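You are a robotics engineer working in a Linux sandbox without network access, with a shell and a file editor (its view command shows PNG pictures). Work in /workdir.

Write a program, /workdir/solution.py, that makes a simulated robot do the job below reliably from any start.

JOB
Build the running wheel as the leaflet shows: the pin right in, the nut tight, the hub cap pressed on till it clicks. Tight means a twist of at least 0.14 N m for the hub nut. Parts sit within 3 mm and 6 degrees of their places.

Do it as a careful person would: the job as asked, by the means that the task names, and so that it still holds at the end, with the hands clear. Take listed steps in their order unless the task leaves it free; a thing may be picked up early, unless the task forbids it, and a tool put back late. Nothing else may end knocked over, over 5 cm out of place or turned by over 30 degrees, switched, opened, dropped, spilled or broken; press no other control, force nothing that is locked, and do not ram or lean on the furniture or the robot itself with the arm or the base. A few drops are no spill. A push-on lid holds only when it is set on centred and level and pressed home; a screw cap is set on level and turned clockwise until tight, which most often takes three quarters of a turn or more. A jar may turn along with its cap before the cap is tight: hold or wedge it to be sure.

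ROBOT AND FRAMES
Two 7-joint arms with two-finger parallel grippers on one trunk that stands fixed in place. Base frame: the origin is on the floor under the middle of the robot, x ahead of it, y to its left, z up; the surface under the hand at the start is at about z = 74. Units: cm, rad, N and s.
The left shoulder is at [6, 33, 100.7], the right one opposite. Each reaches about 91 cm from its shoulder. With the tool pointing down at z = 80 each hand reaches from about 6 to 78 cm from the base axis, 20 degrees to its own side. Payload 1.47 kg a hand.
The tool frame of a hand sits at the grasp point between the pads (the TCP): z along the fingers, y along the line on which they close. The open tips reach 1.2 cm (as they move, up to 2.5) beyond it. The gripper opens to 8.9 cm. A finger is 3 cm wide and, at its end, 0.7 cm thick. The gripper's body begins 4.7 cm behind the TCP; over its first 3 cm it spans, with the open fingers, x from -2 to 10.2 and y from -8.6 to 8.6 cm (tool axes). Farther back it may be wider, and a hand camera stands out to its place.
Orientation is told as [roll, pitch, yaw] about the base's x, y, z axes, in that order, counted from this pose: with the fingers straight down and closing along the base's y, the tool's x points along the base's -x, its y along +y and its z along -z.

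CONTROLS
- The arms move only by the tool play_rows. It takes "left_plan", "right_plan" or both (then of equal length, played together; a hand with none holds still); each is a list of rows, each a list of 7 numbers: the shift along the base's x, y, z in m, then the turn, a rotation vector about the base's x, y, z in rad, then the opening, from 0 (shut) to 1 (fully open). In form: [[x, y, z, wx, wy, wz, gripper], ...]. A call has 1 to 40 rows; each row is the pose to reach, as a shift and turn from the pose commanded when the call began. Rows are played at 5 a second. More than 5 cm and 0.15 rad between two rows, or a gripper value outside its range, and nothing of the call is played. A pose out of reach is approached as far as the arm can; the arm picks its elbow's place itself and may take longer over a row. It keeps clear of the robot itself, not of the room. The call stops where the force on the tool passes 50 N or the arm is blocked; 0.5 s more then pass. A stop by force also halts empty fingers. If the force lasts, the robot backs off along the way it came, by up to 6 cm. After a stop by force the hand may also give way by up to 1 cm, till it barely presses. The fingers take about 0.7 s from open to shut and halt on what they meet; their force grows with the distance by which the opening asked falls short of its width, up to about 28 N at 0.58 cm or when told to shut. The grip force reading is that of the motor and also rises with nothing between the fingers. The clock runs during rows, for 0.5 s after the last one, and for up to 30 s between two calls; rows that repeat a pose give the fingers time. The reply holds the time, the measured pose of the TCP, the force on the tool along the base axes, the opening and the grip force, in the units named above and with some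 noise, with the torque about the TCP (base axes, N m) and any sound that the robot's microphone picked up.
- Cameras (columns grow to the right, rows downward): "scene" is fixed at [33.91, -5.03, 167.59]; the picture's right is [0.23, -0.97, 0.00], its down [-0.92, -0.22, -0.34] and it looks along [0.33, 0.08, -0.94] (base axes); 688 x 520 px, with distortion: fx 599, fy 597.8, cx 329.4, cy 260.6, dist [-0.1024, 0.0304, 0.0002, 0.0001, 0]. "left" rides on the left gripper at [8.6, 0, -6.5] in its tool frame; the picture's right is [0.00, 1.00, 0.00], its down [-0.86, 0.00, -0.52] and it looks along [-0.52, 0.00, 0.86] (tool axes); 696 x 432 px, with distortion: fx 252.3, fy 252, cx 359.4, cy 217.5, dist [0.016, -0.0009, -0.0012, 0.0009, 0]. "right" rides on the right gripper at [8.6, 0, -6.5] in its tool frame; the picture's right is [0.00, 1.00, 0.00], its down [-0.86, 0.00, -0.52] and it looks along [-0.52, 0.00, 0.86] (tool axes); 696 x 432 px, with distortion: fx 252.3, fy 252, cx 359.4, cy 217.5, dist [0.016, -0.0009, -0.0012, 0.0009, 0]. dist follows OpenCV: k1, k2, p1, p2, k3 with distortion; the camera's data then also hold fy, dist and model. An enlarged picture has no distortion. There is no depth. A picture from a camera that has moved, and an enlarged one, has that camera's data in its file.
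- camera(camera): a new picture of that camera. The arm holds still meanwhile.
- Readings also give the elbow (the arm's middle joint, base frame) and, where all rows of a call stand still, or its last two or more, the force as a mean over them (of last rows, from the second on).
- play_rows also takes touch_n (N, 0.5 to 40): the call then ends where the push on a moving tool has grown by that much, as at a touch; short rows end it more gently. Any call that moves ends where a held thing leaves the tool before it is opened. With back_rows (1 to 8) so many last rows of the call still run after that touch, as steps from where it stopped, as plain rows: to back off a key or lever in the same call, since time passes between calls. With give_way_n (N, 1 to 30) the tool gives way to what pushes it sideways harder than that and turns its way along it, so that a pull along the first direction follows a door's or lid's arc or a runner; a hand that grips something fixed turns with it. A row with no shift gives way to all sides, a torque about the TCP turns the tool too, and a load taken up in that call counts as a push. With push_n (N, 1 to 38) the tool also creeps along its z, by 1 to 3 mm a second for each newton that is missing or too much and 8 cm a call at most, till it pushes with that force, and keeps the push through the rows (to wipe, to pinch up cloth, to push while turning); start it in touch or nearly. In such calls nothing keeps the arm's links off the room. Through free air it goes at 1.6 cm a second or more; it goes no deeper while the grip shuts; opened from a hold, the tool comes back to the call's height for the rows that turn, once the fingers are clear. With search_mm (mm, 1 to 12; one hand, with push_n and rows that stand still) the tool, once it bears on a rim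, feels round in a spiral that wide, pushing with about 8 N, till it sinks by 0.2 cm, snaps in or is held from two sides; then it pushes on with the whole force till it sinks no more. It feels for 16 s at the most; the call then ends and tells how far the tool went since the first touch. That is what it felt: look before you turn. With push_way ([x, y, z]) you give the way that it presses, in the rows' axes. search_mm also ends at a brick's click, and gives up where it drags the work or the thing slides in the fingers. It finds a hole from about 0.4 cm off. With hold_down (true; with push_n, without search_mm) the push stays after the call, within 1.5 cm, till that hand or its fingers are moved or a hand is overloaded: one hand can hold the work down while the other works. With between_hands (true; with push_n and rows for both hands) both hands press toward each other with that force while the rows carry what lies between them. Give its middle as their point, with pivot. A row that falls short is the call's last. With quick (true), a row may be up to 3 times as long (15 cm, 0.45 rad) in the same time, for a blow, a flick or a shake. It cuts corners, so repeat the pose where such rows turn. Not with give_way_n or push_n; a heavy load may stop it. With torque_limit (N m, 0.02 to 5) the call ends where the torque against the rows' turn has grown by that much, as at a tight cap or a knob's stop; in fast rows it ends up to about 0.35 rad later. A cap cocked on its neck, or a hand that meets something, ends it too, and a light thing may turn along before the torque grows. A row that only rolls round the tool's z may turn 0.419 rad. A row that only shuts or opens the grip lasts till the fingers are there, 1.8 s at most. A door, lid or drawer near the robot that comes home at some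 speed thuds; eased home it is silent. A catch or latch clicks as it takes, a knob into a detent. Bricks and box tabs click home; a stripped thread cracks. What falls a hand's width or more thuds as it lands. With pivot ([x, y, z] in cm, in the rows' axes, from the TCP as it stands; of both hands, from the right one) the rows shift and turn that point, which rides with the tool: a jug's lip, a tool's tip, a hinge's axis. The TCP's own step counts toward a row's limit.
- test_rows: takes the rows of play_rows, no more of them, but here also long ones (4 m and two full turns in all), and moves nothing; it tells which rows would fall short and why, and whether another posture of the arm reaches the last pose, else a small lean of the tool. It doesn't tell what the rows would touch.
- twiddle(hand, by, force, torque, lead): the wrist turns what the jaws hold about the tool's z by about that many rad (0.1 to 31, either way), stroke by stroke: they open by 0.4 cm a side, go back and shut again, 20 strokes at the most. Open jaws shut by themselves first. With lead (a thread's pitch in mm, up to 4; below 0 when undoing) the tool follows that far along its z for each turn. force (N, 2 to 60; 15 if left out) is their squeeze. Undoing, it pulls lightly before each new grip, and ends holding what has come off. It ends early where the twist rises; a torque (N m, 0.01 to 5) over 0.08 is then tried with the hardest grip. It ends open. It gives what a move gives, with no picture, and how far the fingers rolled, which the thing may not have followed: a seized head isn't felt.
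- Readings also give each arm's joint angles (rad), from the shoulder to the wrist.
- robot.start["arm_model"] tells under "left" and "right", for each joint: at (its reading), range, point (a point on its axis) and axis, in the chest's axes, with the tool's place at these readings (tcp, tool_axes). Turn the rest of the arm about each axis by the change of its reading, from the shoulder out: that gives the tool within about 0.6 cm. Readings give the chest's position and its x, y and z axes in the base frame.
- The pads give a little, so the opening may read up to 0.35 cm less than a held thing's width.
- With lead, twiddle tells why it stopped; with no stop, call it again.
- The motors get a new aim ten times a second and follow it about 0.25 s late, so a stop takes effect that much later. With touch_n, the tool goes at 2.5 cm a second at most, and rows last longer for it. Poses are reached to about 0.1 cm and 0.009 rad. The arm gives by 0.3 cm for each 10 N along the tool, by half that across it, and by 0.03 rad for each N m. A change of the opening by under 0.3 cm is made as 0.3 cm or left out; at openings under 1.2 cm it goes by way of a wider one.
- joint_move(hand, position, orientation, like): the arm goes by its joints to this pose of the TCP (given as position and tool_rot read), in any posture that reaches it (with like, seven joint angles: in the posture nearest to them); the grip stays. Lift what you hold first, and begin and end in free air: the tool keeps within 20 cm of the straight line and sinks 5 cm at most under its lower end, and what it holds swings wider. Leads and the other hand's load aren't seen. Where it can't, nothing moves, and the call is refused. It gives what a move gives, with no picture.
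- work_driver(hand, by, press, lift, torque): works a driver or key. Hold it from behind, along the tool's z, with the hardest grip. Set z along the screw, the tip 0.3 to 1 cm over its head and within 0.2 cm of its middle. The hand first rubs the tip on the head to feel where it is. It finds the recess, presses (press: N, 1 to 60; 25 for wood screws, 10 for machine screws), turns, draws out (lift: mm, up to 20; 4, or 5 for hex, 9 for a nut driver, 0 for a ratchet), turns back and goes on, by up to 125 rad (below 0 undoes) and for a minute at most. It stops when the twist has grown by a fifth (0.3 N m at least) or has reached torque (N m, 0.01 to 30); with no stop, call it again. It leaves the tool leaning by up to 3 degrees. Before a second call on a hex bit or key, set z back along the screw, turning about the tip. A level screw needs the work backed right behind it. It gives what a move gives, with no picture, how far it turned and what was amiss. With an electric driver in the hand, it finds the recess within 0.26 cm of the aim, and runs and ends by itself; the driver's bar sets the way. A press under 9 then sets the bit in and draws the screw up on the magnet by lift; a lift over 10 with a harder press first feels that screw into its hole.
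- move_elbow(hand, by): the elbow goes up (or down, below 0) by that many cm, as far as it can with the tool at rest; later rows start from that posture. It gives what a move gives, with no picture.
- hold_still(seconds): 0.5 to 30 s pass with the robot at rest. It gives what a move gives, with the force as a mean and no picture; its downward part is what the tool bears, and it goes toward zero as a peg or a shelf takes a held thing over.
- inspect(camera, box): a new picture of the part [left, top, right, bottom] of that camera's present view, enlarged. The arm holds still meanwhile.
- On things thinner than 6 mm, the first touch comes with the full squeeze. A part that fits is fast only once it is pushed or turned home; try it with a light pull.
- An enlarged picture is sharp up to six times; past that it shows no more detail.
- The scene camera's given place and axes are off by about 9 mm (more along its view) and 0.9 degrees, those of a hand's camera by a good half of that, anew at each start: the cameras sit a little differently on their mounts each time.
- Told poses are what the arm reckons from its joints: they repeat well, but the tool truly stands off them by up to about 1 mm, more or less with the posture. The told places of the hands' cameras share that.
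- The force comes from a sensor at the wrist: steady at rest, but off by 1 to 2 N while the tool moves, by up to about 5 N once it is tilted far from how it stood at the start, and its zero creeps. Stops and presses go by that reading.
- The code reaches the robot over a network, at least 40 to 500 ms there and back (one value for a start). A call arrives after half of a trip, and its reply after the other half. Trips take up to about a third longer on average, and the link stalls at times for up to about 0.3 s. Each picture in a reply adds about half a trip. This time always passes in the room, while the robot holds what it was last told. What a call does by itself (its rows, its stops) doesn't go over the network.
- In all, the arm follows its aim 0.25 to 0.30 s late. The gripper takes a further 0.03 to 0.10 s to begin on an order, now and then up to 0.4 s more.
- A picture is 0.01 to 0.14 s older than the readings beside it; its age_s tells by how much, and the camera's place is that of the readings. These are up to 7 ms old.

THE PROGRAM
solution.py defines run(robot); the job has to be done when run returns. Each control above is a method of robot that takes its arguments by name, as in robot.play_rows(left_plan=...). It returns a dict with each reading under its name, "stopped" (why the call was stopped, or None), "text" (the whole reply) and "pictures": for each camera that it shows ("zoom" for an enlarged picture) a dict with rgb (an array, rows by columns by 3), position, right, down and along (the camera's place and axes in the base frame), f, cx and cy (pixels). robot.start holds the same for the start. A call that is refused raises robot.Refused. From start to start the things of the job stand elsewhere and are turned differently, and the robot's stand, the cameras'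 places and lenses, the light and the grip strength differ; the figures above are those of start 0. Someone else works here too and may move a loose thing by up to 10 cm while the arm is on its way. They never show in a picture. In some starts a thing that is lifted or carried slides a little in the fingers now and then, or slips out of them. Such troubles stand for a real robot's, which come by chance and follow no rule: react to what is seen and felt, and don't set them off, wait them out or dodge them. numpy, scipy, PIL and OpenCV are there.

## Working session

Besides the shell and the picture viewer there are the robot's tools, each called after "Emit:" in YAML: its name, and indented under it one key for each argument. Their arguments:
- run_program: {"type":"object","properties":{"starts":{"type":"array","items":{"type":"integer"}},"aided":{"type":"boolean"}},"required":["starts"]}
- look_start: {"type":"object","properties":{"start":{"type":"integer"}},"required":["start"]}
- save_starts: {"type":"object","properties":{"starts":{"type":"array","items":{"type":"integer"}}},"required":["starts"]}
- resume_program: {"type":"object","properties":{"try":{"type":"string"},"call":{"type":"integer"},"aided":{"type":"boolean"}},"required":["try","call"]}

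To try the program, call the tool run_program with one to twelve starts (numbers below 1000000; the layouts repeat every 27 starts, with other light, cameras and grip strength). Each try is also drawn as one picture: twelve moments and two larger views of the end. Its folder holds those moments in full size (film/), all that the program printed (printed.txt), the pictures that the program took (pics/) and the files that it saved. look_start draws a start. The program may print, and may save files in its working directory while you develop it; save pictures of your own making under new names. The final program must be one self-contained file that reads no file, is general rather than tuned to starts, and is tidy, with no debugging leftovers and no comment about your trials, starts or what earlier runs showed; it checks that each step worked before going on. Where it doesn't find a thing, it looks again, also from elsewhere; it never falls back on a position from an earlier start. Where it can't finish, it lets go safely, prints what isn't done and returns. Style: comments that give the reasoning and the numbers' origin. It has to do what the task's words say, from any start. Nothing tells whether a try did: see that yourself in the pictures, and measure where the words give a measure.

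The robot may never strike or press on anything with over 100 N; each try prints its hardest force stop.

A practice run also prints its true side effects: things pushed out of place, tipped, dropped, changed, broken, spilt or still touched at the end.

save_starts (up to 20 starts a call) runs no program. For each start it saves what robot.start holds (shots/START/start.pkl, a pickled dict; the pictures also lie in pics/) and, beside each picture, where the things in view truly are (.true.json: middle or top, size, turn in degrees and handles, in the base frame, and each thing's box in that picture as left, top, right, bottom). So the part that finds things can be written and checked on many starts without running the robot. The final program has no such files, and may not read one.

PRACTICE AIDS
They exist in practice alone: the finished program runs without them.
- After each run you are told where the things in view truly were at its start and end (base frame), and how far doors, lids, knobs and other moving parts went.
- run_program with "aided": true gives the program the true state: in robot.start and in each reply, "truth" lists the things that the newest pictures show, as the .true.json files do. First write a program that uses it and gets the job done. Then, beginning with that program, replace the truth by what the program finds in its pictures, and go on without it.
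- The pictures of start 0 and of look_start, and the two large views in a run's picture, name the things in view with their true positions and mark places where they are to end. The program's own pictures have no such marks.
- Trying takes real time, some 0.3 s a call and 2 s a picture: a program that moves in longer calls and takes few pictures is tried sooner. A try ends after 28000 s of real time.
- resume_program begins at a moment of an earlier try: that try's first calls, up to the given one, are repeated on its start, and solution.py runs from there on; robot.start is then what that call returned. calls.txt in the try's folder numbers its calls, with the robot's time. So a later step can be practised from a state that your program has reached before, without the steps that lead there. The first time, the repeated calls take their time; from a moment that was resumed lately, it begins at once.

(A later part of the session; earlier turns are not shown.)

```bash
cd /workdir && cat src/50_build.py
```

```text
# ---------------------------------------------------------------- the leaflet's steps

ON_AXLE = turn(Y, -90)                      # axes of a round part on the axle, in the stand's frame
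# The left hand's pose on the upright: set back so that the drum clears it, and leaning a little for reach.
STEADY_AT, STEADY_AXES = np.array([FACE + 2.0, 0, 15.1]), leaning(0, 4)
PIN_AXES = leaning(-90, -26)                # the right hand's, beside the socket
ASTRIDE = 1.2       # an opening that passes the 0.8 cm axle and bears on the narrowest ring
ROUND = [(1, 0), (-1, 0), (0, 1), (0, -1), (1, 1), (-1, -1), (1, -1), (-1, 1)]


class Builder(Hands):
    foot = None     # as it was seen together with the pin
    idle = 0.0      # what the right wrist reads along the axle with nothing touched; it is off by up to 5 N there

    def aim(self, place, nominal):
        """The right tool's pose, near the axes `nominal`, that brings its load to the pose `place`."""
        load = self.right.load
        R = swing(nominal @ load.R[:, 2], place.R[:, 2]) @ nominal
        return place.p - R @ load.p, R

    def draw_back(self, way, step=2):
        self.right.shift(self.stand.R @ np.array(way, float), step)

    def fetch(self, shape):
        """Get a part into the right hand, held as it has to be fitted. One that lies on its side, out of reach
        or hemmed in is first moved to a free spot."""
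        for _ in range(6):
            if self.right.load is not None:
                return
            thing = self.find(shape)
            plan = self.plan_grip(self.right, thing, fitting_grips(thing))
            if plan and self.stand and not self.holding:
                self.steady()
                plan = self.plan_grip(self.right, thing, fitting_grips(thing))
            if plan:
                self.take(self.right, thing, plan)
            else:
                self.relocate(thing)
        raise Trouble("the %s could not be brought into a pose to grip" % shape.name)

    # Steps 1 and 2.

    def sight_socket(self, foot):
        """With the upright hovering over the socket, the left camera sees both at once, so that its own
        errors drop out of the way from one to the other."""
        arm = self.right
        views = [self.peer(self.left, foot.point(0, 2.5, SOCKET_TOP + 0.8), 9, 28,
                           [leaning(yaw, lean) for yaw in yaws for lean in (60, 70)], foot)
                 for yaws in ((-90, -82), (-60, -68))]
        self.park(self.left)
        moved = []
        for thing, side, sweep in (arm.held(), 1.8, [1, 0.4, 1.2]), (foot, SOCKET_SIDE, [0.8, 0.8, 0.4]):
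            expected = HOLE.at([0, side, PIN_HEIGHT], turn(X, -90)).carried(thing.p, thing.R)
            hole, share = expected.fit(views, [0.6, 0.4, 0.4, 0, 0, 0], sweep=sweep, reaches=(6, 4, 3))
            dbg('hole', thing.name, hole.p, hole.p - expected.p, share)  #DBG
            if share < SURE:
                raise Trouble("the %s was not seen where it should be" % thing.name)
            moved.append(thing.at(thing.p + hole.p - expected.p))
        arm.load = moved[0].within(arm.p, arm.R)
        return self.update(foot, moved[1])

    def within_reach(self, foot):
        """Whether the left hand can hold the upright there, and the right one work beside the socket."""
        poses = [(self.left, STEADY_AT + 2.5 * Z, STEADY_AXES),
                 (self.right, (0, -13, 12.5), PIN_AXES), (self.right, (0, -6, 4), PIN_AXES)]
        return all(arm.posture(foot.point(*place), foot.R @ R) is not None for arm, place, R in poses)

    def raise_upright(self):
        arm = self.right
        if arm.load is None:
            # What lies close behind the foot would be hard to get at once the upright stands.
            for thing in self.lying("spacer") + self.lying("nut") + self.lying("cap"):
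                if any(foot.distance(thing.p) < 6 and thing.p[0] > foot.p[0] for foot in self.lying("foot")):
                    self.relocate(self.find(thing))
        foot = self.find(FOOT, self.left)
        self.fetch(UPRIGHT)
        self.use(arm)
        R = foot.R @ arm.load.R.T
        self.go(arm, foot.point(0, 0, SOCKET_TOP + 5) - R @ arm.load.p, R)
        self.check_load(arm)
        R = foot.R @ arm.load.R.T
        arm.move(foot.point(0, 0, SOCKET_TOP + 1.5) - R @ arm.load.p, R, step=1.5, rest=2, touch_n=6)
        foot = self.sight_socket(foot)
        R = foot.R @ arm.load.R.T
        # The upright's chamfers forgive about a millimetre; a miss lands on the socket's rim and is tried aside.
        for x, y in [(0, 0)] + ROUND:
            p = foot.point(0.13 * x, 0.13 * y, 0) - R @ arm.load.p
            arm.settle(p + (SOCKET_TOP + 0.5) * Z, R, step=0.5)
            arm.shift(-(SOCKET_TOP + 0.7) * Z, 0.3, touch_n=8)
            dbg('socket', x, y, arm.p - p, arm.force)  #DBG
            if arm.p[2] - p[2] < 0.5:
                break
            arm.move(p + (SOCKET_TOP + 1.2) * Z, R, step=0.5)
        else:
            raise Trouble("the upright did not go into the socket")
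        # The foot is loose. Where a hand would not reach its work there, the stand is slid a little nearer.
        slides = (distance * turn(Z, yaw) @ X for distance in range(9) for yaw in (180, 160, 200, 140, 220))
        slide = next((way for way in slides if self.within_reach(foot.at(foot.p + way))), np.zeros(3))
        if slide.any():
            arm.shift(0.25 * Z)
            arm.shift(slide + 0.7 * unit(slide), 0.4, touch_n=15)
        dbg('slid', slide)  #DBG
        self.update(foot)
        self.stand, self.joined = foot.at(arm.held().p * [1, 1, 0] + foot.p[2] * Z), [FOOT, UPRIGHT]
        arm.load = None
        arm.jaws(6, 3)
        self.draw_back([-12, 0, 1])

    # The left hand keeps the loose stand from sliding and tipping while parts are pushed on.

    def level_foot(self):
        """The upright has a degree of play in its socket; the foot's 1 cm plate lies flat on the board."""
        return FOOT.at(self.stand.p * [1, 1, 0] + (TABLE_Z + BOARD_TOP + 1) * Z, turn(Z, heading(self.stand.R[:, 0])))

    def find_stand(self):
        """Foot and upright from above, on the left hand's way to them. If they have been moved, from higher up."""
        def fit(view, sweep, yaws):
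            foot = self.level_foot()
            trials = [STAND.at(foot.p, turn(Z, yaw) @ foot.R) for yaw in yaws]
            fits = [trial.fit([view], [1, 1, 0.03, 0.3, 0.3, 4], self.built()[2:], sweep=[sweep, sweep, 0],
                              reaches=(16, 9, 5, 3)) for trial in trials]
            stand, share = max(fits, key=lambda fit: fit[0].merit([view], fit[1]))
            dbg_found('steady', UPRIGHT.at(stand.p, stand.R), share)  #DBG
            if share > FAIR:
                self.stand = stand
            return share > FAIR

        above = [0, 1, 10] if any(part.name == "drum" for part in self.joined) else [-3, 1, 7]
        for lean in 20, 35, 5:
            self.go(self.left, self.stand.point(*STEADY_AT) + above, self.stand.R @ STEADY_AXES)
            if fit(self.left.zoom(self.stand.point(-1, 0, 9), 15), 2, (0, -6, 6)):
                return
            fit(self.look(self.left, self.stand.point(-3, 0, 6), 32, 36, lean), 11, range(-30, 31, 10))
        raise Trouble("the stand was not found")

    def steady(self, force=6):
        """Pressed down hard, the foot would stick while the top gives, and the stand would tip; 6 N let it follow."""
        arm, fresh = self.left, not self.holding
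        if fresh:
            self.park(self.right)
            if arm.load is not None:
                self.set_down(arm)
            arm.jaws(6)
            self.find_stand()
            p, R = self.stand.point(*STEADY_AT), self.stand.R @ STEADY_AXES
            arm.move(p + max(2.5, arm.p[2] - p[2] - 4.5) * Z, R)
            if not arm.settle(p, R, 0.06, step=1, touch_n=10)["stopped"] or norm(arm.p - p) < 0.5:
                arm.jaws(0, 2)
            self.stand, self.holding = self.stand, force
            if abs(arm.opening - 3.5) > 0.35:
                self.let_go()
                raise Trouble("the left hand did not get hold of the upright")
        if fresh or self.holding != force:
            self.holding = force
            arm.play([arm.row()] * 8, push_n=force, push_way=[0, 0, -1], hold_down=True)
            dbg('held', arm.force)  #DBG
        if fresh:
            self.sight_stand()

    def sight_stand(self):
        """Foot and upright, from two sides with the right camera; this gives the axle's direction."""
        arm, views = self.right, []
        for offset in (-16, -9, 1), (-17, 2, -2):
            self.go(arm, self.stand.point(*offset) + (AXLE_HEIGHT + 1) * Z, self.stand.R @ LEVEL)
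            views.append(arm.zoom(self.stand.point(-3, 0, 10), 13))
        others = [self.left.hand()] + self.built()[:1] + self.built()[2:]
        stand, share = UPRIGHT.at(self.stand.p, self.stand.R).fit(views, [1, 1, 0.2, 1, 2, 3], others, sweep=[1, 1, 0])
        dbg_found('stand', stand, share); dbg('   ', np.degrees(rotvec(stand.R)))  #DBG
        if share > SURE:
            self.stand = stand
        if arm.load is None:
            self.feel_tip()
            self.fingers_to(AXLE_TIP - 7, 4.5)
            self.sight_tip()
            self.draw_back([-7, 0, 0])

    # Step 3.

    def insert_pin(self):
        arm = self.right
        self.fetch(PIN)
        self.steady(15)         # the pin is pushed low down, where only the foot's friction holds against it
        foot = self.level_foot()
        home = PIN.at([0, -SOCKET_SIDE - 1, PIN_HEIGHT], turn(X, 90))

        def pose(out):
            """The tool's pose with the pin that far from home."""
            return self.aim(home.at(home.p - out * Y).carried(foot.p, foot.R), foot.R @ PIN_AXES)

        # The hole is seen once over the pin's head, and once beside its tip.
        self.go(arm, pose(8.5)[0] + 8.5 * Z, pose(8.5)[1])
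        views = [arm.zoom(foot.point(0, -SOCKET_SIDE, PIN_HEIGHT), 5)]
        for attempt, rise in enumerate((0, 0, 0.25, -0.25)):      # the pin's pitch is what is seen least well
            arm.move(pose(7.6)[0] - 0.2 * Z, pose(7.6)[1], step=1.5, touch_n=8)
            views.append(arm.zoom(foot.point(0, -SOCKET_SIDE - 3, PIN_HEIGHT), 7))
            self.check_load(arm, views[-1])
            expected = HOLE.at([0, -SOCKET_SIDE, PIN_HEIGHT], turn(X, 90)).carried(foot.p, foot.R)
            hole, share = expected.fit(views[-1 if attempt else 0:], [0.5, 0.1 if attempt else 0.4, 0.2, 0, 0, 0],
                                       sweep=[0.8, 0.5 * (not attempt), 0.4], reaches=(6, 4, 3))
            dbg('hole', hole.p, hole.p - expected.p, share)  #DBG
            if share < THERE:
                raise Trouble("the pin's hole was not seen")
            foot = foot.at(foot.p + hole.p - expected.p)
            arm.settle(pose(6.6)[0] + rise * Z, pose(6.6)[1], step=0.5)
            arm.shift(6.0 * foot.R[:, 1], 0.3, touch_n=6)
            out = (home.carried(foot.p, foot.R).p - arm.held().p) @ foot.R[:, 1]
            dbg('pin out', out, arm.force)  #DBG
            if out < 1.4:
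                break
        else:
            arm.move(*pose(9), step=0.5)
            raise Trouble("the pin did not go into its hole")
        self.joined.append(home)
        self.foot, arm.load = foot, None
        arm.jaws(2.8, 2)

    def push_pin(self):
        """The fingers stood out past the pin's head, so the last bit is pushed with their shut tips."""
        arm, foot, home = self.right, self.foot, self.joined[2]
        R, inward = foot.R @ PIN_AXES, foot.R[:, 1]
        touching = foot.point(0, -SOCKET_SIDE - 2, PIN_HEIGHT + 0.2) - R @ [-1.45, 0, fingertips(0)]
        if norm(arm.p - touching) > 5:
            self.go(arm, touching - 3 * inward + 6 * Z, R)
        arm.move(touching - 2 * inward, R, step=1)
        arm.jaws(0, 2)
        for force in 10, 18, 26:
            arm.shift(((touching - arm.p) @ inward + 0.05 * force) * inward, 0.2, touch_n=force)
            out = (touching - arm.p) @ inward
            dbg('pin pushed', out, arm.force)  #DBG
            if out < 0.3:
                break
        arm.shift(-3 * inward + Z, 1)
        arm.jaws(5)
        _, share = home.carried(foot.p, foot.R).fit([arm.zoom(foot.point(*home.p), 6)], [0.1, 1, 0.03, 0, 0, 0],
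                                                    [foot], axes=foot.R, sweep=[0, 1.5, 0])
        dbg('pin seen', share)  #DBG
        arm.shift(-3 * inward + 8 * Z)
        if share < THERE:
            self.joined.pop()
            raise Trouble("the pin is not in its hole")
        if out > 0.3:
            raise Trouble("the pin stands %.0f mm out" % (10 * out))

    # Steps 4 to 11.

    def seat(self, shape):
        """Where a part belongs on the axle, in the stand's frame: against the parts that are on it already."""
        x = FACE - sum(np.ptp(BORE[part.name]) for part in self.joined[3:])
        return shape.at([x + BORE[shape.name][0], 0, AXLE_HEIGHT], ON_AXLE)

    def on_axle(self, x):
        """The right tool's pose with the mouth of its load's bore, or else its fingertips, at x on the axle."""
        arm = self.right
        if arm.load is None:
            return self.stand.point(x - fingertips(arm.opening), 0, AXLE_HEIGHT), self.stand.R @ LEVEL
        place = arm.load.at([x + BORE[arm.load.name][0], 0, AXLE_HEIGHT], ON_AXLE)
        return self.aim(place.carried(self.stand.p, self.stand.R), self.stand.R @ LEVEL)

    def reached(self):
        """The x to which that point has come."""
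        return (self.right.p - self.on_axle(0)[0]) @ self.stand.R[:, 0]

    def advance(self, x, force, step=0.2):
        """Along the axle to x, or till the push has grown to that force. Returns how far short it ended."""
        self.right.shift((x - self.reached()) * self.stand.R[:, 0], step, touch_n=force)
        dbg('advance', x, force, 'short', x - self.reached(), self.right.force)  #DBG
        return x - self.reached()

    def sight_tip(self):
        """The axle's tip is seen nearly end on, and then together with the load, so that what error there is
        in the camera's place is the same for both."""
        arm, views = self.right, []
        p, R = self.on_axle(AXLE_TIP - 7)
        self.go(arm, p - 3 * Z, R)
        views.append(arm.zoom(self.stand.point(AXLE_TIP + 0.5, 0, AXLE_HEIGHT), 5))
        gap = 1.0 + (0 if arm.load is None else 1.15 * arm.load.solids[0].radii[0])        # the camera looks past its rim
        arm.move(*self.on_axle(AXLE_TIP - gap), step=2)
        views.append(arm.zoom(self.stand.point(AXLE_TIP - gap / 2 - 0.2, 0, AXLE_HEIGHT), 5))
        if arm.load is not None:
            self.check_load(arm, views[1])
        end, share = AXLE_END.at(self.stand.p, self.stand.R).fit(views, [0.2, 0.3, 0.3, 0, 0, 0], self.built()[3:],
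                                                                 sweep=[0, 0.2, 0.2], reaches=(8, 5, 3))
        dbg('tip', end.p - self.stand.p, share, end.point(AXLE_TIP, 0, AXLE_HEIGHT))  #DBG
        if share < THERE:
            raise Trouble("the axle's tip was not seen")
        self.stand = self.stand.at(end.p)

    def feel_tip(self):
        """Touch the axle's tip with the shut fingers: that tells its x, which pictures from ahead hardly do."""
        self.fingers_to(AXLE_TIP - 1, 0)
        error = 1.3 - self.advance(AXLE_TIP + 1.3, 3)
        self.stand = self.stand.at(self.stand.point(error, 0, 0))

    def fingers_to(self, x, opening, **options):
        """Bring the empty right hand's fingertips straight back to x on the axle, and set their opening there."""
        arm = self.right
        if norm(across(arm.p - self.on_axle(x)[0], self.stand.R[:, 0])) > 2:
            self.go(arm, *self.on_axle(AXLE_TIP - 7))
        elif self.reached() > x + 0.1:
            self.draw_back([x - self.reached(), 0, 0], 1)
        if abs(arm.grip - opening) > 0.01:
            arm.jaws(opening, 2)
        if not arm.settle(*self.on_axle(x), within=0.08, tries=2, step=1.5, **options)["stopped"] and x < AXLE_TIP:
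            self.idle = arm.force @ self.stand.R[:, 0]

    def gauge(self):
        """How far the last part stands short of its seat, felt with the fingertips astride the axle.
        A part that slides freely is pushed home by it."""
        self.feel_tip()
        self.fingers_to(AXLE_TIP - 0.6, ASTRIDE)
        return self.advance(self.back() + 0.7, 5) - 0.7

    def back(self):
        """The x of the last part's outer face, when it is seated; on the drum, that of the hub's rim."""
        seat = self.joined[-1]
        return seat.p[0] - (1.6 if seat.name == "drum" else BORE[seat.name][1])

    def push(self):
        """The force with which the right hand pushes along the axle; below zero it pulls."""
        return self.idle - self.right.force @ self.stand.R[:, 0]

    def press(self, angles, force):
        """Push along the axle, and meanwhile roll the right hand about it through these angles. The wrist is
        near the clockwise end of its range here, so none of them may lead further that way than LEVEL."""
        arm, along, push_n = self.right, self.stand.R[:, 0], float(np.clip(force - self.idle, 1, 38))
        if arm.load is None:
            return arm.play([arm.row(spin=roll * arm.R[:, 2]) for roll in angles], push_n=push_n)
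        return arm.play([arm.row(spin=roll * along) for roll in angles], push_n=push_n,
                        push_way=along.tolist(), pivot=(arm.held().p - arm.p).tolist())

    def wring(self, goal, force):
        """Push on to x = goal while twisting to and fro. A bearing grips the axle with some 25 N, about all
        that the pads hold; when it turns, most of that friction lies round the axle, and less moves it along."""
        arm = self.right
        stroke = -(np.r_[1:4, 2:-1:-1] * 0.4 if arm.load is None else np.r_[1:7, 5:-1:-1] * 0.14)
        for _ in range(8):
            before = self.reached()
            stopped = self.press([*stroke, *stroke, 0], force)["stopped"]
            dbg('wring', force, before - AXLE_TIP, self.reached() - AXLE_TIP, 'goal', goal - AXLE_TIP, arm.force, arm.opening, self.left.p, stopped); trr(self,'bearing','drum','washer')  #DBG
            if stopped or self.reached() > goal or self.reached() < before + 0.12:
                break

    def enter(self, shape, depth):
        """Fetch a part and bring it at least that far onto the axle. If it meets the tip, feel round for the bore."""
        arm = self.right
        self.fetch(shape)
        self.steady()
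        if shape is DRUM:       # it hides the tip, which was sighted when the left hand took hold
            self.go(arm, *self.on_axle(AXLE_TIP - 4))
            self.check_load(arm)
        else:
            self.sight_tip()
        arm.settle(*self.on_axle(AXLE_TIP - 0.5), step=0.5)
        self.idle = arm.force @ self.stand.R[:, 0]
        save(self, 's_%s%d' % (shape.name, len(self.joined)))  #DBG
        self.advance(AXLE_TIP + depth + 0.5, 4)
        remedies = [lambda: arm.play([arm.row()] * 2, push_n=max(8 - self.idle, 3), search_mm=4,
                                     push_way=self.stand.R[:, 0].tolist())]
        if shape is BEARING:
            remedies = [lambda: self.wring(AXLE_TIP + depth, 15), *remedies, lambda: self.wring(AXLE_TIP + depth, 21)]
        for remedy in remedies:
            if self.reached() < AXLE_TIP + depth and arm.opening > 0.2:
                remedy()
                dbg('remedy', self.reached() - AXLE_TIP, arm.force)  #DBG
        if self.reached() < AXLE_TIP + depth or arm.opening < 0.2:
            self.draw_back([AXLE_TIP - 1.5 - self.reached(), 0, 0], 0.5)
            raise Trouble("the %s did not go on the axle" % shape.name)

    def release(self):
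        """Let go of the part on the axle, easing off the push first so that the arm does not spring forward."""
        arm = self.right
        if self.push() > 4:
            self.draw_back([-0.05 * self.push(), 0, 0])       # both arms together give 0.05 cm for each newton
        self.joined.append(self.seat(arm.load))
        arm.load = None
        arm.jaws(arm.opening + 0.9, 2)

    def slide_on(self, shape):
        goal = self.seat(shape).p[0] - BORE[shape.name][0]
        self.enter(shape, 1.1)
        # The fingers stand out ahead of a small part, so they carry it to a centimetre from its seat.
        if shape is DRUM:
            self.advance(goal + 0.5, 10, 0.3)
        elif shape is BEARING:
            for force in 17, 22:
                if self.reached() < goal - 1.4:
                    self.wring(goal - 1.4, force)
        elif self.reached() < goal - 1.2:
            self.advance(goal - 0.9, 10, 0.4)
        self.release()

    def push_home(self):
        for force in 17, 22, 27, None:
            short = self.gauge()
            dbg('home', self.joined[-1].name, short, self.left.p); trr(self,'bearing','drum','washer','spacer')  #DBG
            if short < 0.2 or force is None:
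                break
            self.wring(self.back() + 0.02 * force, force)       # the pads give that much
        self.draw_back([AXLE_TIP - 8 - self.reached(), 0, 0], 1.5)
        if short > 0.45:        # less than that the nut draws up
            raise Trouble("the %s stands %.0f mm short of its seat" % (self.joined[-1].name, 10 * short))

    def start_nut(self):
        """The nut slides freely up to the thread. There it is turned back, then on, without letting go;
        a light pull tells whether it has taken."""
        arm, goal = self.right, self.seat(NUT).p[0] - BORE["nut"][0]
        self.enter(NUT, 0.45)
        turns = np.arange(1, 33) * 0.14
        for force in 5, 9:
            self.advance(goal + 0.5, 3, 0.15)
            self.press(-turns, 3)
            dbg('back', self.reached() - AXLE_TIP, arm.force); trr(self,'nut','washer')  #DBG
            self.press([*turns, turns[-1]], force)
            dbg('on', self.reached() - AXLE_TIP, arm.force); trr(self,'nut','washer')  #DBG
            arm.shift(-(0.05 * force + 0.45) * self.stand.R[:, 0], 0.15, rest=3)
            dbg('pull', self.reached() - AXLE_TIP, self.push()); trr(self,'nut','washer')  #DBG
            if self.push() < -3:
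                arm.shift(0.45 * self.stand.R[:, 0])
                return self.release()
        self.draw_back([AXLE_TIP - 1.5 - self.reached(), 0, 0], 0.5)
        raise Trouble("the nut did not take the thread")

    def tighten(self):
        """Run the nut up its thread of 1.25 mm pitch to 0.2 N m, well over the 0.14 asked for."""
        arm = self.right
        short = self.gauge()
        dbg('nut short', short)  #DBG
        self.fingers_to(self.back() - short - 0.5, 3.8)
        self.fingers_to(self.back() - short + 1.0, 3.8, touch_n=8)
        for _ in range(8):
            reply = arm.read(self.robot.twiddle(hand="right", by=31, force=15, torque=0.2, lead=1.25))
            dbg('twiddle', self.reached() - AXLE_TIP, arm.opening, reply['stopped']); trr(self,'nut','washer')  #DBG
            if reply["stopped"] or self.reached() > self.back() + 1.6:
                break
        arm.grip = arm.opening
        nut_test(self)  #DBG
        short = self.gauge()
        dbg('nut home', short)  #DBG
        self.draw_back([AXLE_TIP - 8 - self.reached(), 0, 0], 1.5)
        if "torque asked for" not in str(reply["stopped"]) or short > 0.3:
            raise Trouble("the nut is not tight")

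    def set_cap(self):
        """Push the cap on as hard as the pads allow."""
        arm = self.right
        arm.clicks = 0
        self.enter(CAP, 0.4)
        for force in 12, 18, 24:
            if not arm.clicks:
                self.press([0] * 6, force)
                dbg('cap', force, self.reached() - AXLE_TIP, arm.force, self.left.p, self.left.force, arm.clicks); trr(self,'nut','cap','upright')  #DBG
        self.release()

    def press_cap(self):
        """If it has not clicked yet, press on its nose with the shut fingers."""
        arm = self.right
        if not arm.clicks:
            self.fingers_to(self.back() - 1.2, 0)
            dbg('nose', self.advance(self.back() + 0.7, 4) - 0.7)  #DBG
        for force in 18, 24, 28, 32, 35, 38:
            if not arm.clicks:
                self.press([0] * 7, force)
                dbg('press', force, self.reached() - self.back(), arm.force, self.left.p, self.left.force, arm.clicks); trr(self,'nut','cap','upright')  #DBG
        for _ in range(4):      # push_n ends at 38 N; each such step adds about 3 N
            if not arm.clicks and 30 < self.push() < 41:
                arm.shift(0.12 * self.stand.R[:, 0], rest=4)
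        self.draw_back([-2, 0, 0], 0.4)
        self.draw_back([-7, 0, 0])
        if not arm.clicks:
            raise Trouble("the cap did not click")
```

```bash
cd /workdir && cat src/35_bench.py src/60_run.py
```

```text
# ---------------------------------------------------------------- the bench: what lies where, and moving among it

SIGHT = turn(Y, -20) @ Z    # the line of sight in the tool frame: that far off its z, the fingers are out of the picture


def clearance(points, obstacles):
    return min(obstacle.distance(points).min() for obstacle in obstacles)


class Bench:
    """The two arms, and what they have seen of the table."""

    def __init__(self, robot):
        self.robot = robot
        self.right, self.left = Arm(robot, "right"), Arm(robot, "left")
        self.right.both = self.left.both = [self.right, self.left]
        self.board = None
        self.fixed = [TABLE]
        self.things = []        # what lies loose, each where it was last seen
        self.missed = []        # the tool's poses at grips that have failed
        self.holding = 0        # the force with which the left hand holds the upright down, if it does
        self.stand = None
        self.joined = []        # what has been put together, told in the stand's frame

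    @property
    def stand(self):
        """The frame of foot and upright, once they are joined. The left arm gives a few millimetres under a
        push, and while it holds the upright, the stand goes with it."""
        stand, hand = self.measured
        return stand.at(stand.p + (self.left.p - hand) * [1, 1, 0]) if self.holding else stand

    @stand.setter
    def stand(self, stand):
        self.measured = stand, self.left.p

    def obstacles(self, arm, *but):
        other = self.left if arm is self.right else self.right
        return ([thing for thing in self.fixed + self.things if thing not in but] + self.built()
                + [other.hand()] + ([] if other.load is None else [other.held()]))

    def built(self):
        return [part.carried(self.stand.p, self.stand.R) for part in self.joined]

    def neighbours(self, thing):
        """What may hide some of a loose thing."""
        return [other for other in self.things + self.built() if other is not thing and other.distance(thing.p) < 10]

    def lying(self, name):
        return [thing for thing in self.things if thing.name == name]

    def update(self, old, new=None):
        """Replace, add or forget a loose thing. Of two alike, the first in the list is used first."""
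        place = slice(0, 0) if old not in self.things else slice(self.things.index(old), self.things.index(old) + 1)
        self.things[place] = [new] * (new is not None)
        return new

    def rest_pose(self, arm):
        """High over the near part of the table, out of the other arm's way."""
        return np.array([42.0, -20, 103] if arm is self.right else [40.0, 42, 103]), FAR

    def go(self, arm, p, R):
        """Through free air to a pose, by the joints. The way is checked for hand and load, and if it is
        tight it is bent upward, or led by way of the arm's rest pose."""
        p, obstacles, skin = np.array(p, float), self.obstacles(arm), arm.skin()

        def room(q):
            place, axes, joints, _ = arm.forward(q)
            return min(clearance(place + skin @ axes.T, obstacles), joints[3, 1] - arm.elbow_limit + 3)

        goal = (p, R, arm.posture(p, R))
        if goal[2] is None:
            raise NoWay("the %s arm does not reach %s" % (arm.side, np.round(p)))
        if room(goal[2]) < 0:
            raise NoWay("there is no room for the %s hand at %s" % (arm.side, np.round(p)))
        margin = min(2.0, room(arm.q) - 0.1, room(goal[2]) - 0.1)
        up, over, rest = [(*pose, arm.posture(*pose)) for pose in (
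            (arm.p + 8 * Z - 4 * X, arm.R), (p + 8 * Z - 4 * X, R), self.rest_pose(arm))]
        for stops in [], [up], [over], [up, over], [rest], [up, rest], [rest, over], [up, rest, over]:
            joints = [arm.q] + [stop[2] for stop in stops + [goal]]
            if any(q is None for q in joints) or not all(
                    room(q) > margin for a, b in zip(joints, joints[1:])
                    for q in np.linspace(a, b, 3 + int(14 * np.abs(b - a).max()))[1:]):
                continue
            dbg('go', arm.side, p, len(stops), margin)  #DBG
            if all(self.leg(arm, *stop) for stop in stops + [goal]):
                return
        raise NoWay("no free way for the %s arm to %s" % (arm.side, np.round(p)))

    def leg(self, arm, p, R, q):
        """joint_move wants more room than the hand needs. Where it refuses, a short leg is made in a straight
        line, which then differs little from the way that was checked."""
        try:
            reply = arm.joints_to(p, R, q)
        except self.robot.Refused:
            dbg('refused', np.abs(q - arm.q).max())  #DBG
            if np.abs(q - arm.q).max() > 0.7:
                return False
            reply = arm.move(p, R, touch_n=12)
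        if reply["stopped"]:
            raise Trouble("the %s arm was stopped on its way: %s" % (arm.side, reply["stopped"]))
        return True

    def park(self, arm):
        if norm(arm.p - self.rest_pose(arm)[0]) > 1:
            self.go(arm, *self.rest_pose(arm))

    def let_go(self):
        if self.holding:
            self.stand, self.holding = self.stand, 0
            self.left.jaws(6, 2)
            self.left.move(self.left.p + 6 * Z)
            self.left.move(self.left.p + [-2, 6, 4])
            self.park(self.left)

    def use(self, arm):
        """Make way for an arm: the other one goes to rest, unless it is steadying the upright."""
        if arm is self.left:
            self.park(self.right)
            self.let_go()
        elif not self.holding:
            self.park(self.left)

    def nearer(self, point):
        """The arm for a place: the right one, which does the fitting, as far out as it reaches with ease."""
        right, left = (norm((point - arm.points[0])[:2]) for arm in (self.right, self.left))
        return self.right if right < max(72, left) else self.left

    def peer(self, arm, point, size, distance, turns, but=None):
        """A picture of a point, `size` cm high there, with the first of these tool axes that is free and in
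        reach and has a clear view."""
        obstacles, screens = self.obstacles(arm), self.obstacles(arm, but)
        for R in turns:
            way = R @ SIGHT
            p, sight = point - distance * way - R @ arm.camera_at, point - np.arange(size / 2, distance, 0.5)[:, None] * way
            if (clearance(p + arm.skin() @ R.T, obstacles) > 2.5 and clearance(sight, screens) > 0.7
                    and arm.posture(p, R) is not None):
                with contextlib.suppress(NoWay):
                    self.go(arm, p, R)
                    return arm.zoom(point, size)
        raise NoWay("the %s arm finds no place from which to see %s" % (arm.side, np.round(point)))

    def look(self, arm, point, size, distance, lean=30, unlike=None, but=None):
        """Peer down at the table, with the tool leaning by about `lean`, or else so as to see the point
        some 30 degrees from the view `unlike`."""
        def cost(R):
            forward, sideways = np.degrees(np.arcsin(R[:, 2] @ outward[:, :2]))
            miss = forward - lean if unlike is None else angle(R @ SIGHT, point - unlike.C) - 32
            return abs(miss) + 0.4 * abs(sideways) + 0.3 * angle(R @ SIGHT, -Z)

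        self.use(arm)
        outward = turn(Z, heading(point - arm.points[0]))
        turns = [outward @ turn(Y, -forward) @ turn(X, sideways) @ FAR
                 for forward in range(0, 51, 10) for sideways in (0, -15, 15, -30, 30)]
        return self.peer(arm, point, size, distance, sorted(turns, key=cost), but)

    # Finding things.

    def overview(self, arm, lean=20):
        """The near and the far half of the table on this arm's side, each 32 by 51 cm."""
        y = -16 if arm is self.right else 26
        return [self.look(arm, np.array([x, y, TABLE_Z + 4]), 30, 33, lean) for x in (47, 72)]

    def scene_views(self):
        """The fixed camera's picture in enlarged quarters; it places things to a centimetre or two."""
        views, (rows, columns) = [], self.robot.start["pictures"]["scene"]["rgb"].shape[:2]
        for left, top in itertools.product((0, 0.45), repeat=2):
            box = np.array([left, top, left + 0.55, top + 0.55]) * [columns, rows, columns, rows]
            picture = self.robot.inspect(camera="scene", box=[int(b) for b in box])["pictures"]["zoom"]
            views.append(View(picture, np.array(picture["position"]),
                              np.stack([picture["right"], picture["down"], picture["along"]], 1)))
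        return views

    def sightings(self, views, shape):
        """Rough poses of a part in these views, likeliest first, leaving out what is known to be something else."""
        big = PATCH[shape.name][0] > 20
        groups = [views] if big else [[view] for view in views]
        looks = [shape.name, shape.name + " rim"]       # a flat ring that has rolled away may still stand on its edge
        seen = [(k + unlike / 2, p, way) for k, look in enumerate(looks) if look in PATCH
                for group in groups for unlike, p, way in patches(group, look)]
        taken, found = self.fixed[3:] + self.things + self.built(), []
        for _, p, way in sorted(seen, key=lambda patch: patch[0]):
            if big or clearance(p + Tube(0.5, (0, 3)).skin(0.3), taken + found) > 0:
                found.append(rough_pose(shape, p, way))
        return found

    def survey(self):
        """Calibrate both cameras, find the board, and note roughly where each part lies."""
        for arm, y in (self.right, -10), (self.left, 25):
            # The arms begin with their elbows out, close to the wall; this posture has them upright.
            for x in 45, 40, 50:
                p = np.array([x, y, 100.0])
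                arm.joints_to(p, DOWN, arm.posture(p, DOWN))
                if arm.opening < OPEN - 0.1:
                    arm.jaws(OPEN)
                if arm.calibrate():
                    break
            else:
                raise Trouble("the %s camera does not show its own fingers clearly" % arm.side)
        for lean in 20, 35, 10:
            views = self.overview(self.left, lean) + self.overview(self.right, lean)
            for _, p, way in patches(views, "board"):
                guess = BOARD.at(p, frame(way * np.sign(way[1]), Z))
                board, share = guess.fit(views, [1, 1, 0, 0, 0, 2], sweep=[3, 3, 0], reaches=(16, 9, 5, 3))
                dbg('board', board.p, board.R[:, 0], share)  #DBG
                if share > 0.2:
                    self.board = board
                    self.right.elbow_limit = board.p[1] + WALL + 13.3      # the forearm bulges 11 cm past the elbow
                    self.fixed += [board] + [thing.carried(board.p, board.R) for thing in [FIXTURES] + KEEP_OUT]
                    for shape in DRUM, FOOT, UPRIGHT, PIN, NUT, WASHER, WASHER, BEARING, BEARING, CAP, SPACER:
                        self.things += self.sightings(views, shape)[:1]
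                    dbg_things(self.things)  #DBG
                    return self.true_up(self.right)
        raise Trouble("the work board was not found")

    def true_up(self, arm):
        """The fingers pin the camera down only near themselves; it may still be turned by half a degree about
        them. That shows as a small part seeming to shift while the camera comes straight toward it."""
        for guess in self.lying("washer") + self.lying("bearing"):
            views = [self.look(arm, guess.p, 7, distance, 20, but=guess) for distance in (42, 17)]
            thing, share = guess.fit(views[1:], [1, 1, 1, 0, 0, 0], sweep=[1.2, 1.2, 0])
            thing = self.settled(thing)
            (far, share), (near, share2) = (thing.fit([view], [1, 1, 0, 0, 0, 0], sweep=[0.6, 0.6, 0]) for view in views)
            lever = views[1].C - views[0].C
            spin = np.cross(lever, near.p - far.p) / (lever @ lever)
            dbg('true_up', far.p, near.p, share, share2, np.degrees(spin @ arm.R))  #DBG
            if min(share, share2) > 0.7 and norm(spin) < 0.035 and norm(lever) < 28:
                change, tips = rotation(spin @ arm.R), 0.8 * Z
                arm.camera_at, arm.camera_axes = tips + change @ (arm.camera_at - tips), change @ arm.camera_axes
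                return

    def examine(self, arm, guess):
        """Look closely at a thing from two sides and fit its pose. None if it is not there."""
        middle, size, distance = close_up(guess)
        views, rays = [], []
        for _ in range(2):
            views.append(self.look(arm, middle, size, distance, unlike=views[0] if views else None, but=guess))
            near = [p for _, p, _ in patches(views[-1:], guess.name) if size < 20 and norm((p - middle)[:2]) < 3]
            if near:
                middle = min(near, key=lambda p: norm(p - middle))
                rays.append((views[-1].C, unit(middle - views[-1].C)))
        middle = crossing(rays) if len(rays) == 2 else middle
        thing, share = fit_loose(guess, middle, views, self.neighbours(guess))
        dbg_found('examine', thing, share)  #DBG
        doubtful = clearance(thing.skin(), self.fixed[3:]) < 0      # the leaflet's drawings can mimic a part
        return self.settled(thing) if share > SURE + 0.2 * doubtful else None

    def settled(self, thing):
        """A thing that stands or lies level rests on one of a few surfaces, whose heights are known better
        than two pictures tell them."""
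        if thing.R[2, 2] < 0 and thing.name in ("washer", "spacer", "bearing"):      # alike at both ends
            thing = thing.at(thing.p, thing.R @ turn(X, 180))
        axis = thing.R[:, 2]
        level = min(Z, -Z, across(axis, Z) + 1e-9 * X, key=lambda way: angle(axis, way))
        if thing.name == "pin" or angle(axis, level) > 7:      # askew, it can at least not lie within them
            return thing.at(thing.p - Z * np.clip(clearance(thing.skin(), self.fixed[:2]), -0.2, 0))
        thing = thing.at(thing.p, swing(axis, level) @ thing.R)
        on_peg = self.fixed[2].distance(thing.p) < 0.6 and thing.name in ("washer", "bearing")
        surfaces = TABLE_Z + np.array([0, BOARD_TOP, BOARD_TOP + (PEG_SHOULDER if on_peg else 1)])
        gap = min(surfaces + ROUNDING - thing.skin()[:, 2].min(), key=abs)
        return thing.at(thing.p + Z * gap * (abs(gap) < 0.4))

    def find(self, shape, arm=None):
        """A part's exact pose. If it is no longer where it was, the search widens."""
        def searches():
            for guess in self.lying(shape.name)[:1]:
                yield [guess]
                yield self.sightings([self.look(self.nearer(guess.p), guess.p, 30, 33, 20)], shape)
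            for lean in 20, 40:
                yield self.sightings(self.overview(self.right, lean), shape)
                yield self.sightings(self.overview(self.left, lean), shape)
                self.park(self.left)
                yield self.sightings(self.scene_views(), shape)

        for guesses in searches():
            for guess in guesses[:3]:
                self.update(guess, guess)
                try:
                    thing = self.examine(arm or self.nearer(guess.p), guess)
                except NoWay:
                    dbg('examine failed', sys.exc_info()[1])  #DBG
                    thing = None
                if self.update(guess, thing):
                    return thing
        raise Trouble("the %s was not found" % shape.name)


# ---------------------------------------------------------------- the job

def leaflet(b):
    """The leaflet's steps: what is to be done, how its part gets there, and how it is brought home and checked."""
    rings = [("the %s on the axle" % shape.name, functools.partial(b.slide_on, shape), b.push_home)
             for shape in (WASHER, SPACER, BEARING, DRUM, BEARING, WASHER)]
    return [("the upright in the foot", b.raise_upright, lambda: None), ("the pin right in", b.insert_pin, b.push_pin),
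            *rings, ("the nut tight", b.start_nut, b.tighten), ("the hub cap clicked on", b.set_cap, b.press_cap)]


def attempt(b, step):
    """Try a step up to ten times. If it fails twice running, part and stand are found and gripped anew."""
    for count in range(10):
        try:
            return step()
        except (Trouble, b.robot.Refused) as trouble:
            dbg('TROUBLE', trouble)  #DBG
            reason = str(trouble)
        with contextlib.suppress(Trouble, b.robot.Refused):
            b.recover()
            if count % 2 and b.right.load is not None:
                b.set_down(b.right)
                b.let_go()
    raise Trouble(reason)


def run(robot):
    robot = Counted(robot)  #DBG
    b = Builder(robot)
    work(b)  #DBG
def work(b, first=0):  #DBG
    steps = leaflet(b)

    def next_step():
        _, bring, finish = steps[0]
        if len(b.joined) + len(steps) < 12:     # the wheel has eleven parts, and this one is not on yet
            bring()
        finish()

    try:
        del steps[:first]  #DBG
        if not first:  #DBG
          attempt(b, b.survey)  #DBG2
        while steps:
            attempt(b, next_step)
            del steps[0]
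            save(b, 's%d' % (10 - len(steps)))  #DBG
            if len(steps) == DBG.get('stop'): break  #DBG
    except Trouble as trouble:
        print("Stopped: %s. Not done: %s." % (trouble, "; ".join(step[0] for step in steps)))
    finally:
        for action in b.recover, lambda: b.right.load and b.set_down(b.right), lambda: b.park(b.right), b.let_go:
            with contextlib.suppress(Trouble, b.robot.Refused):
                action()
```

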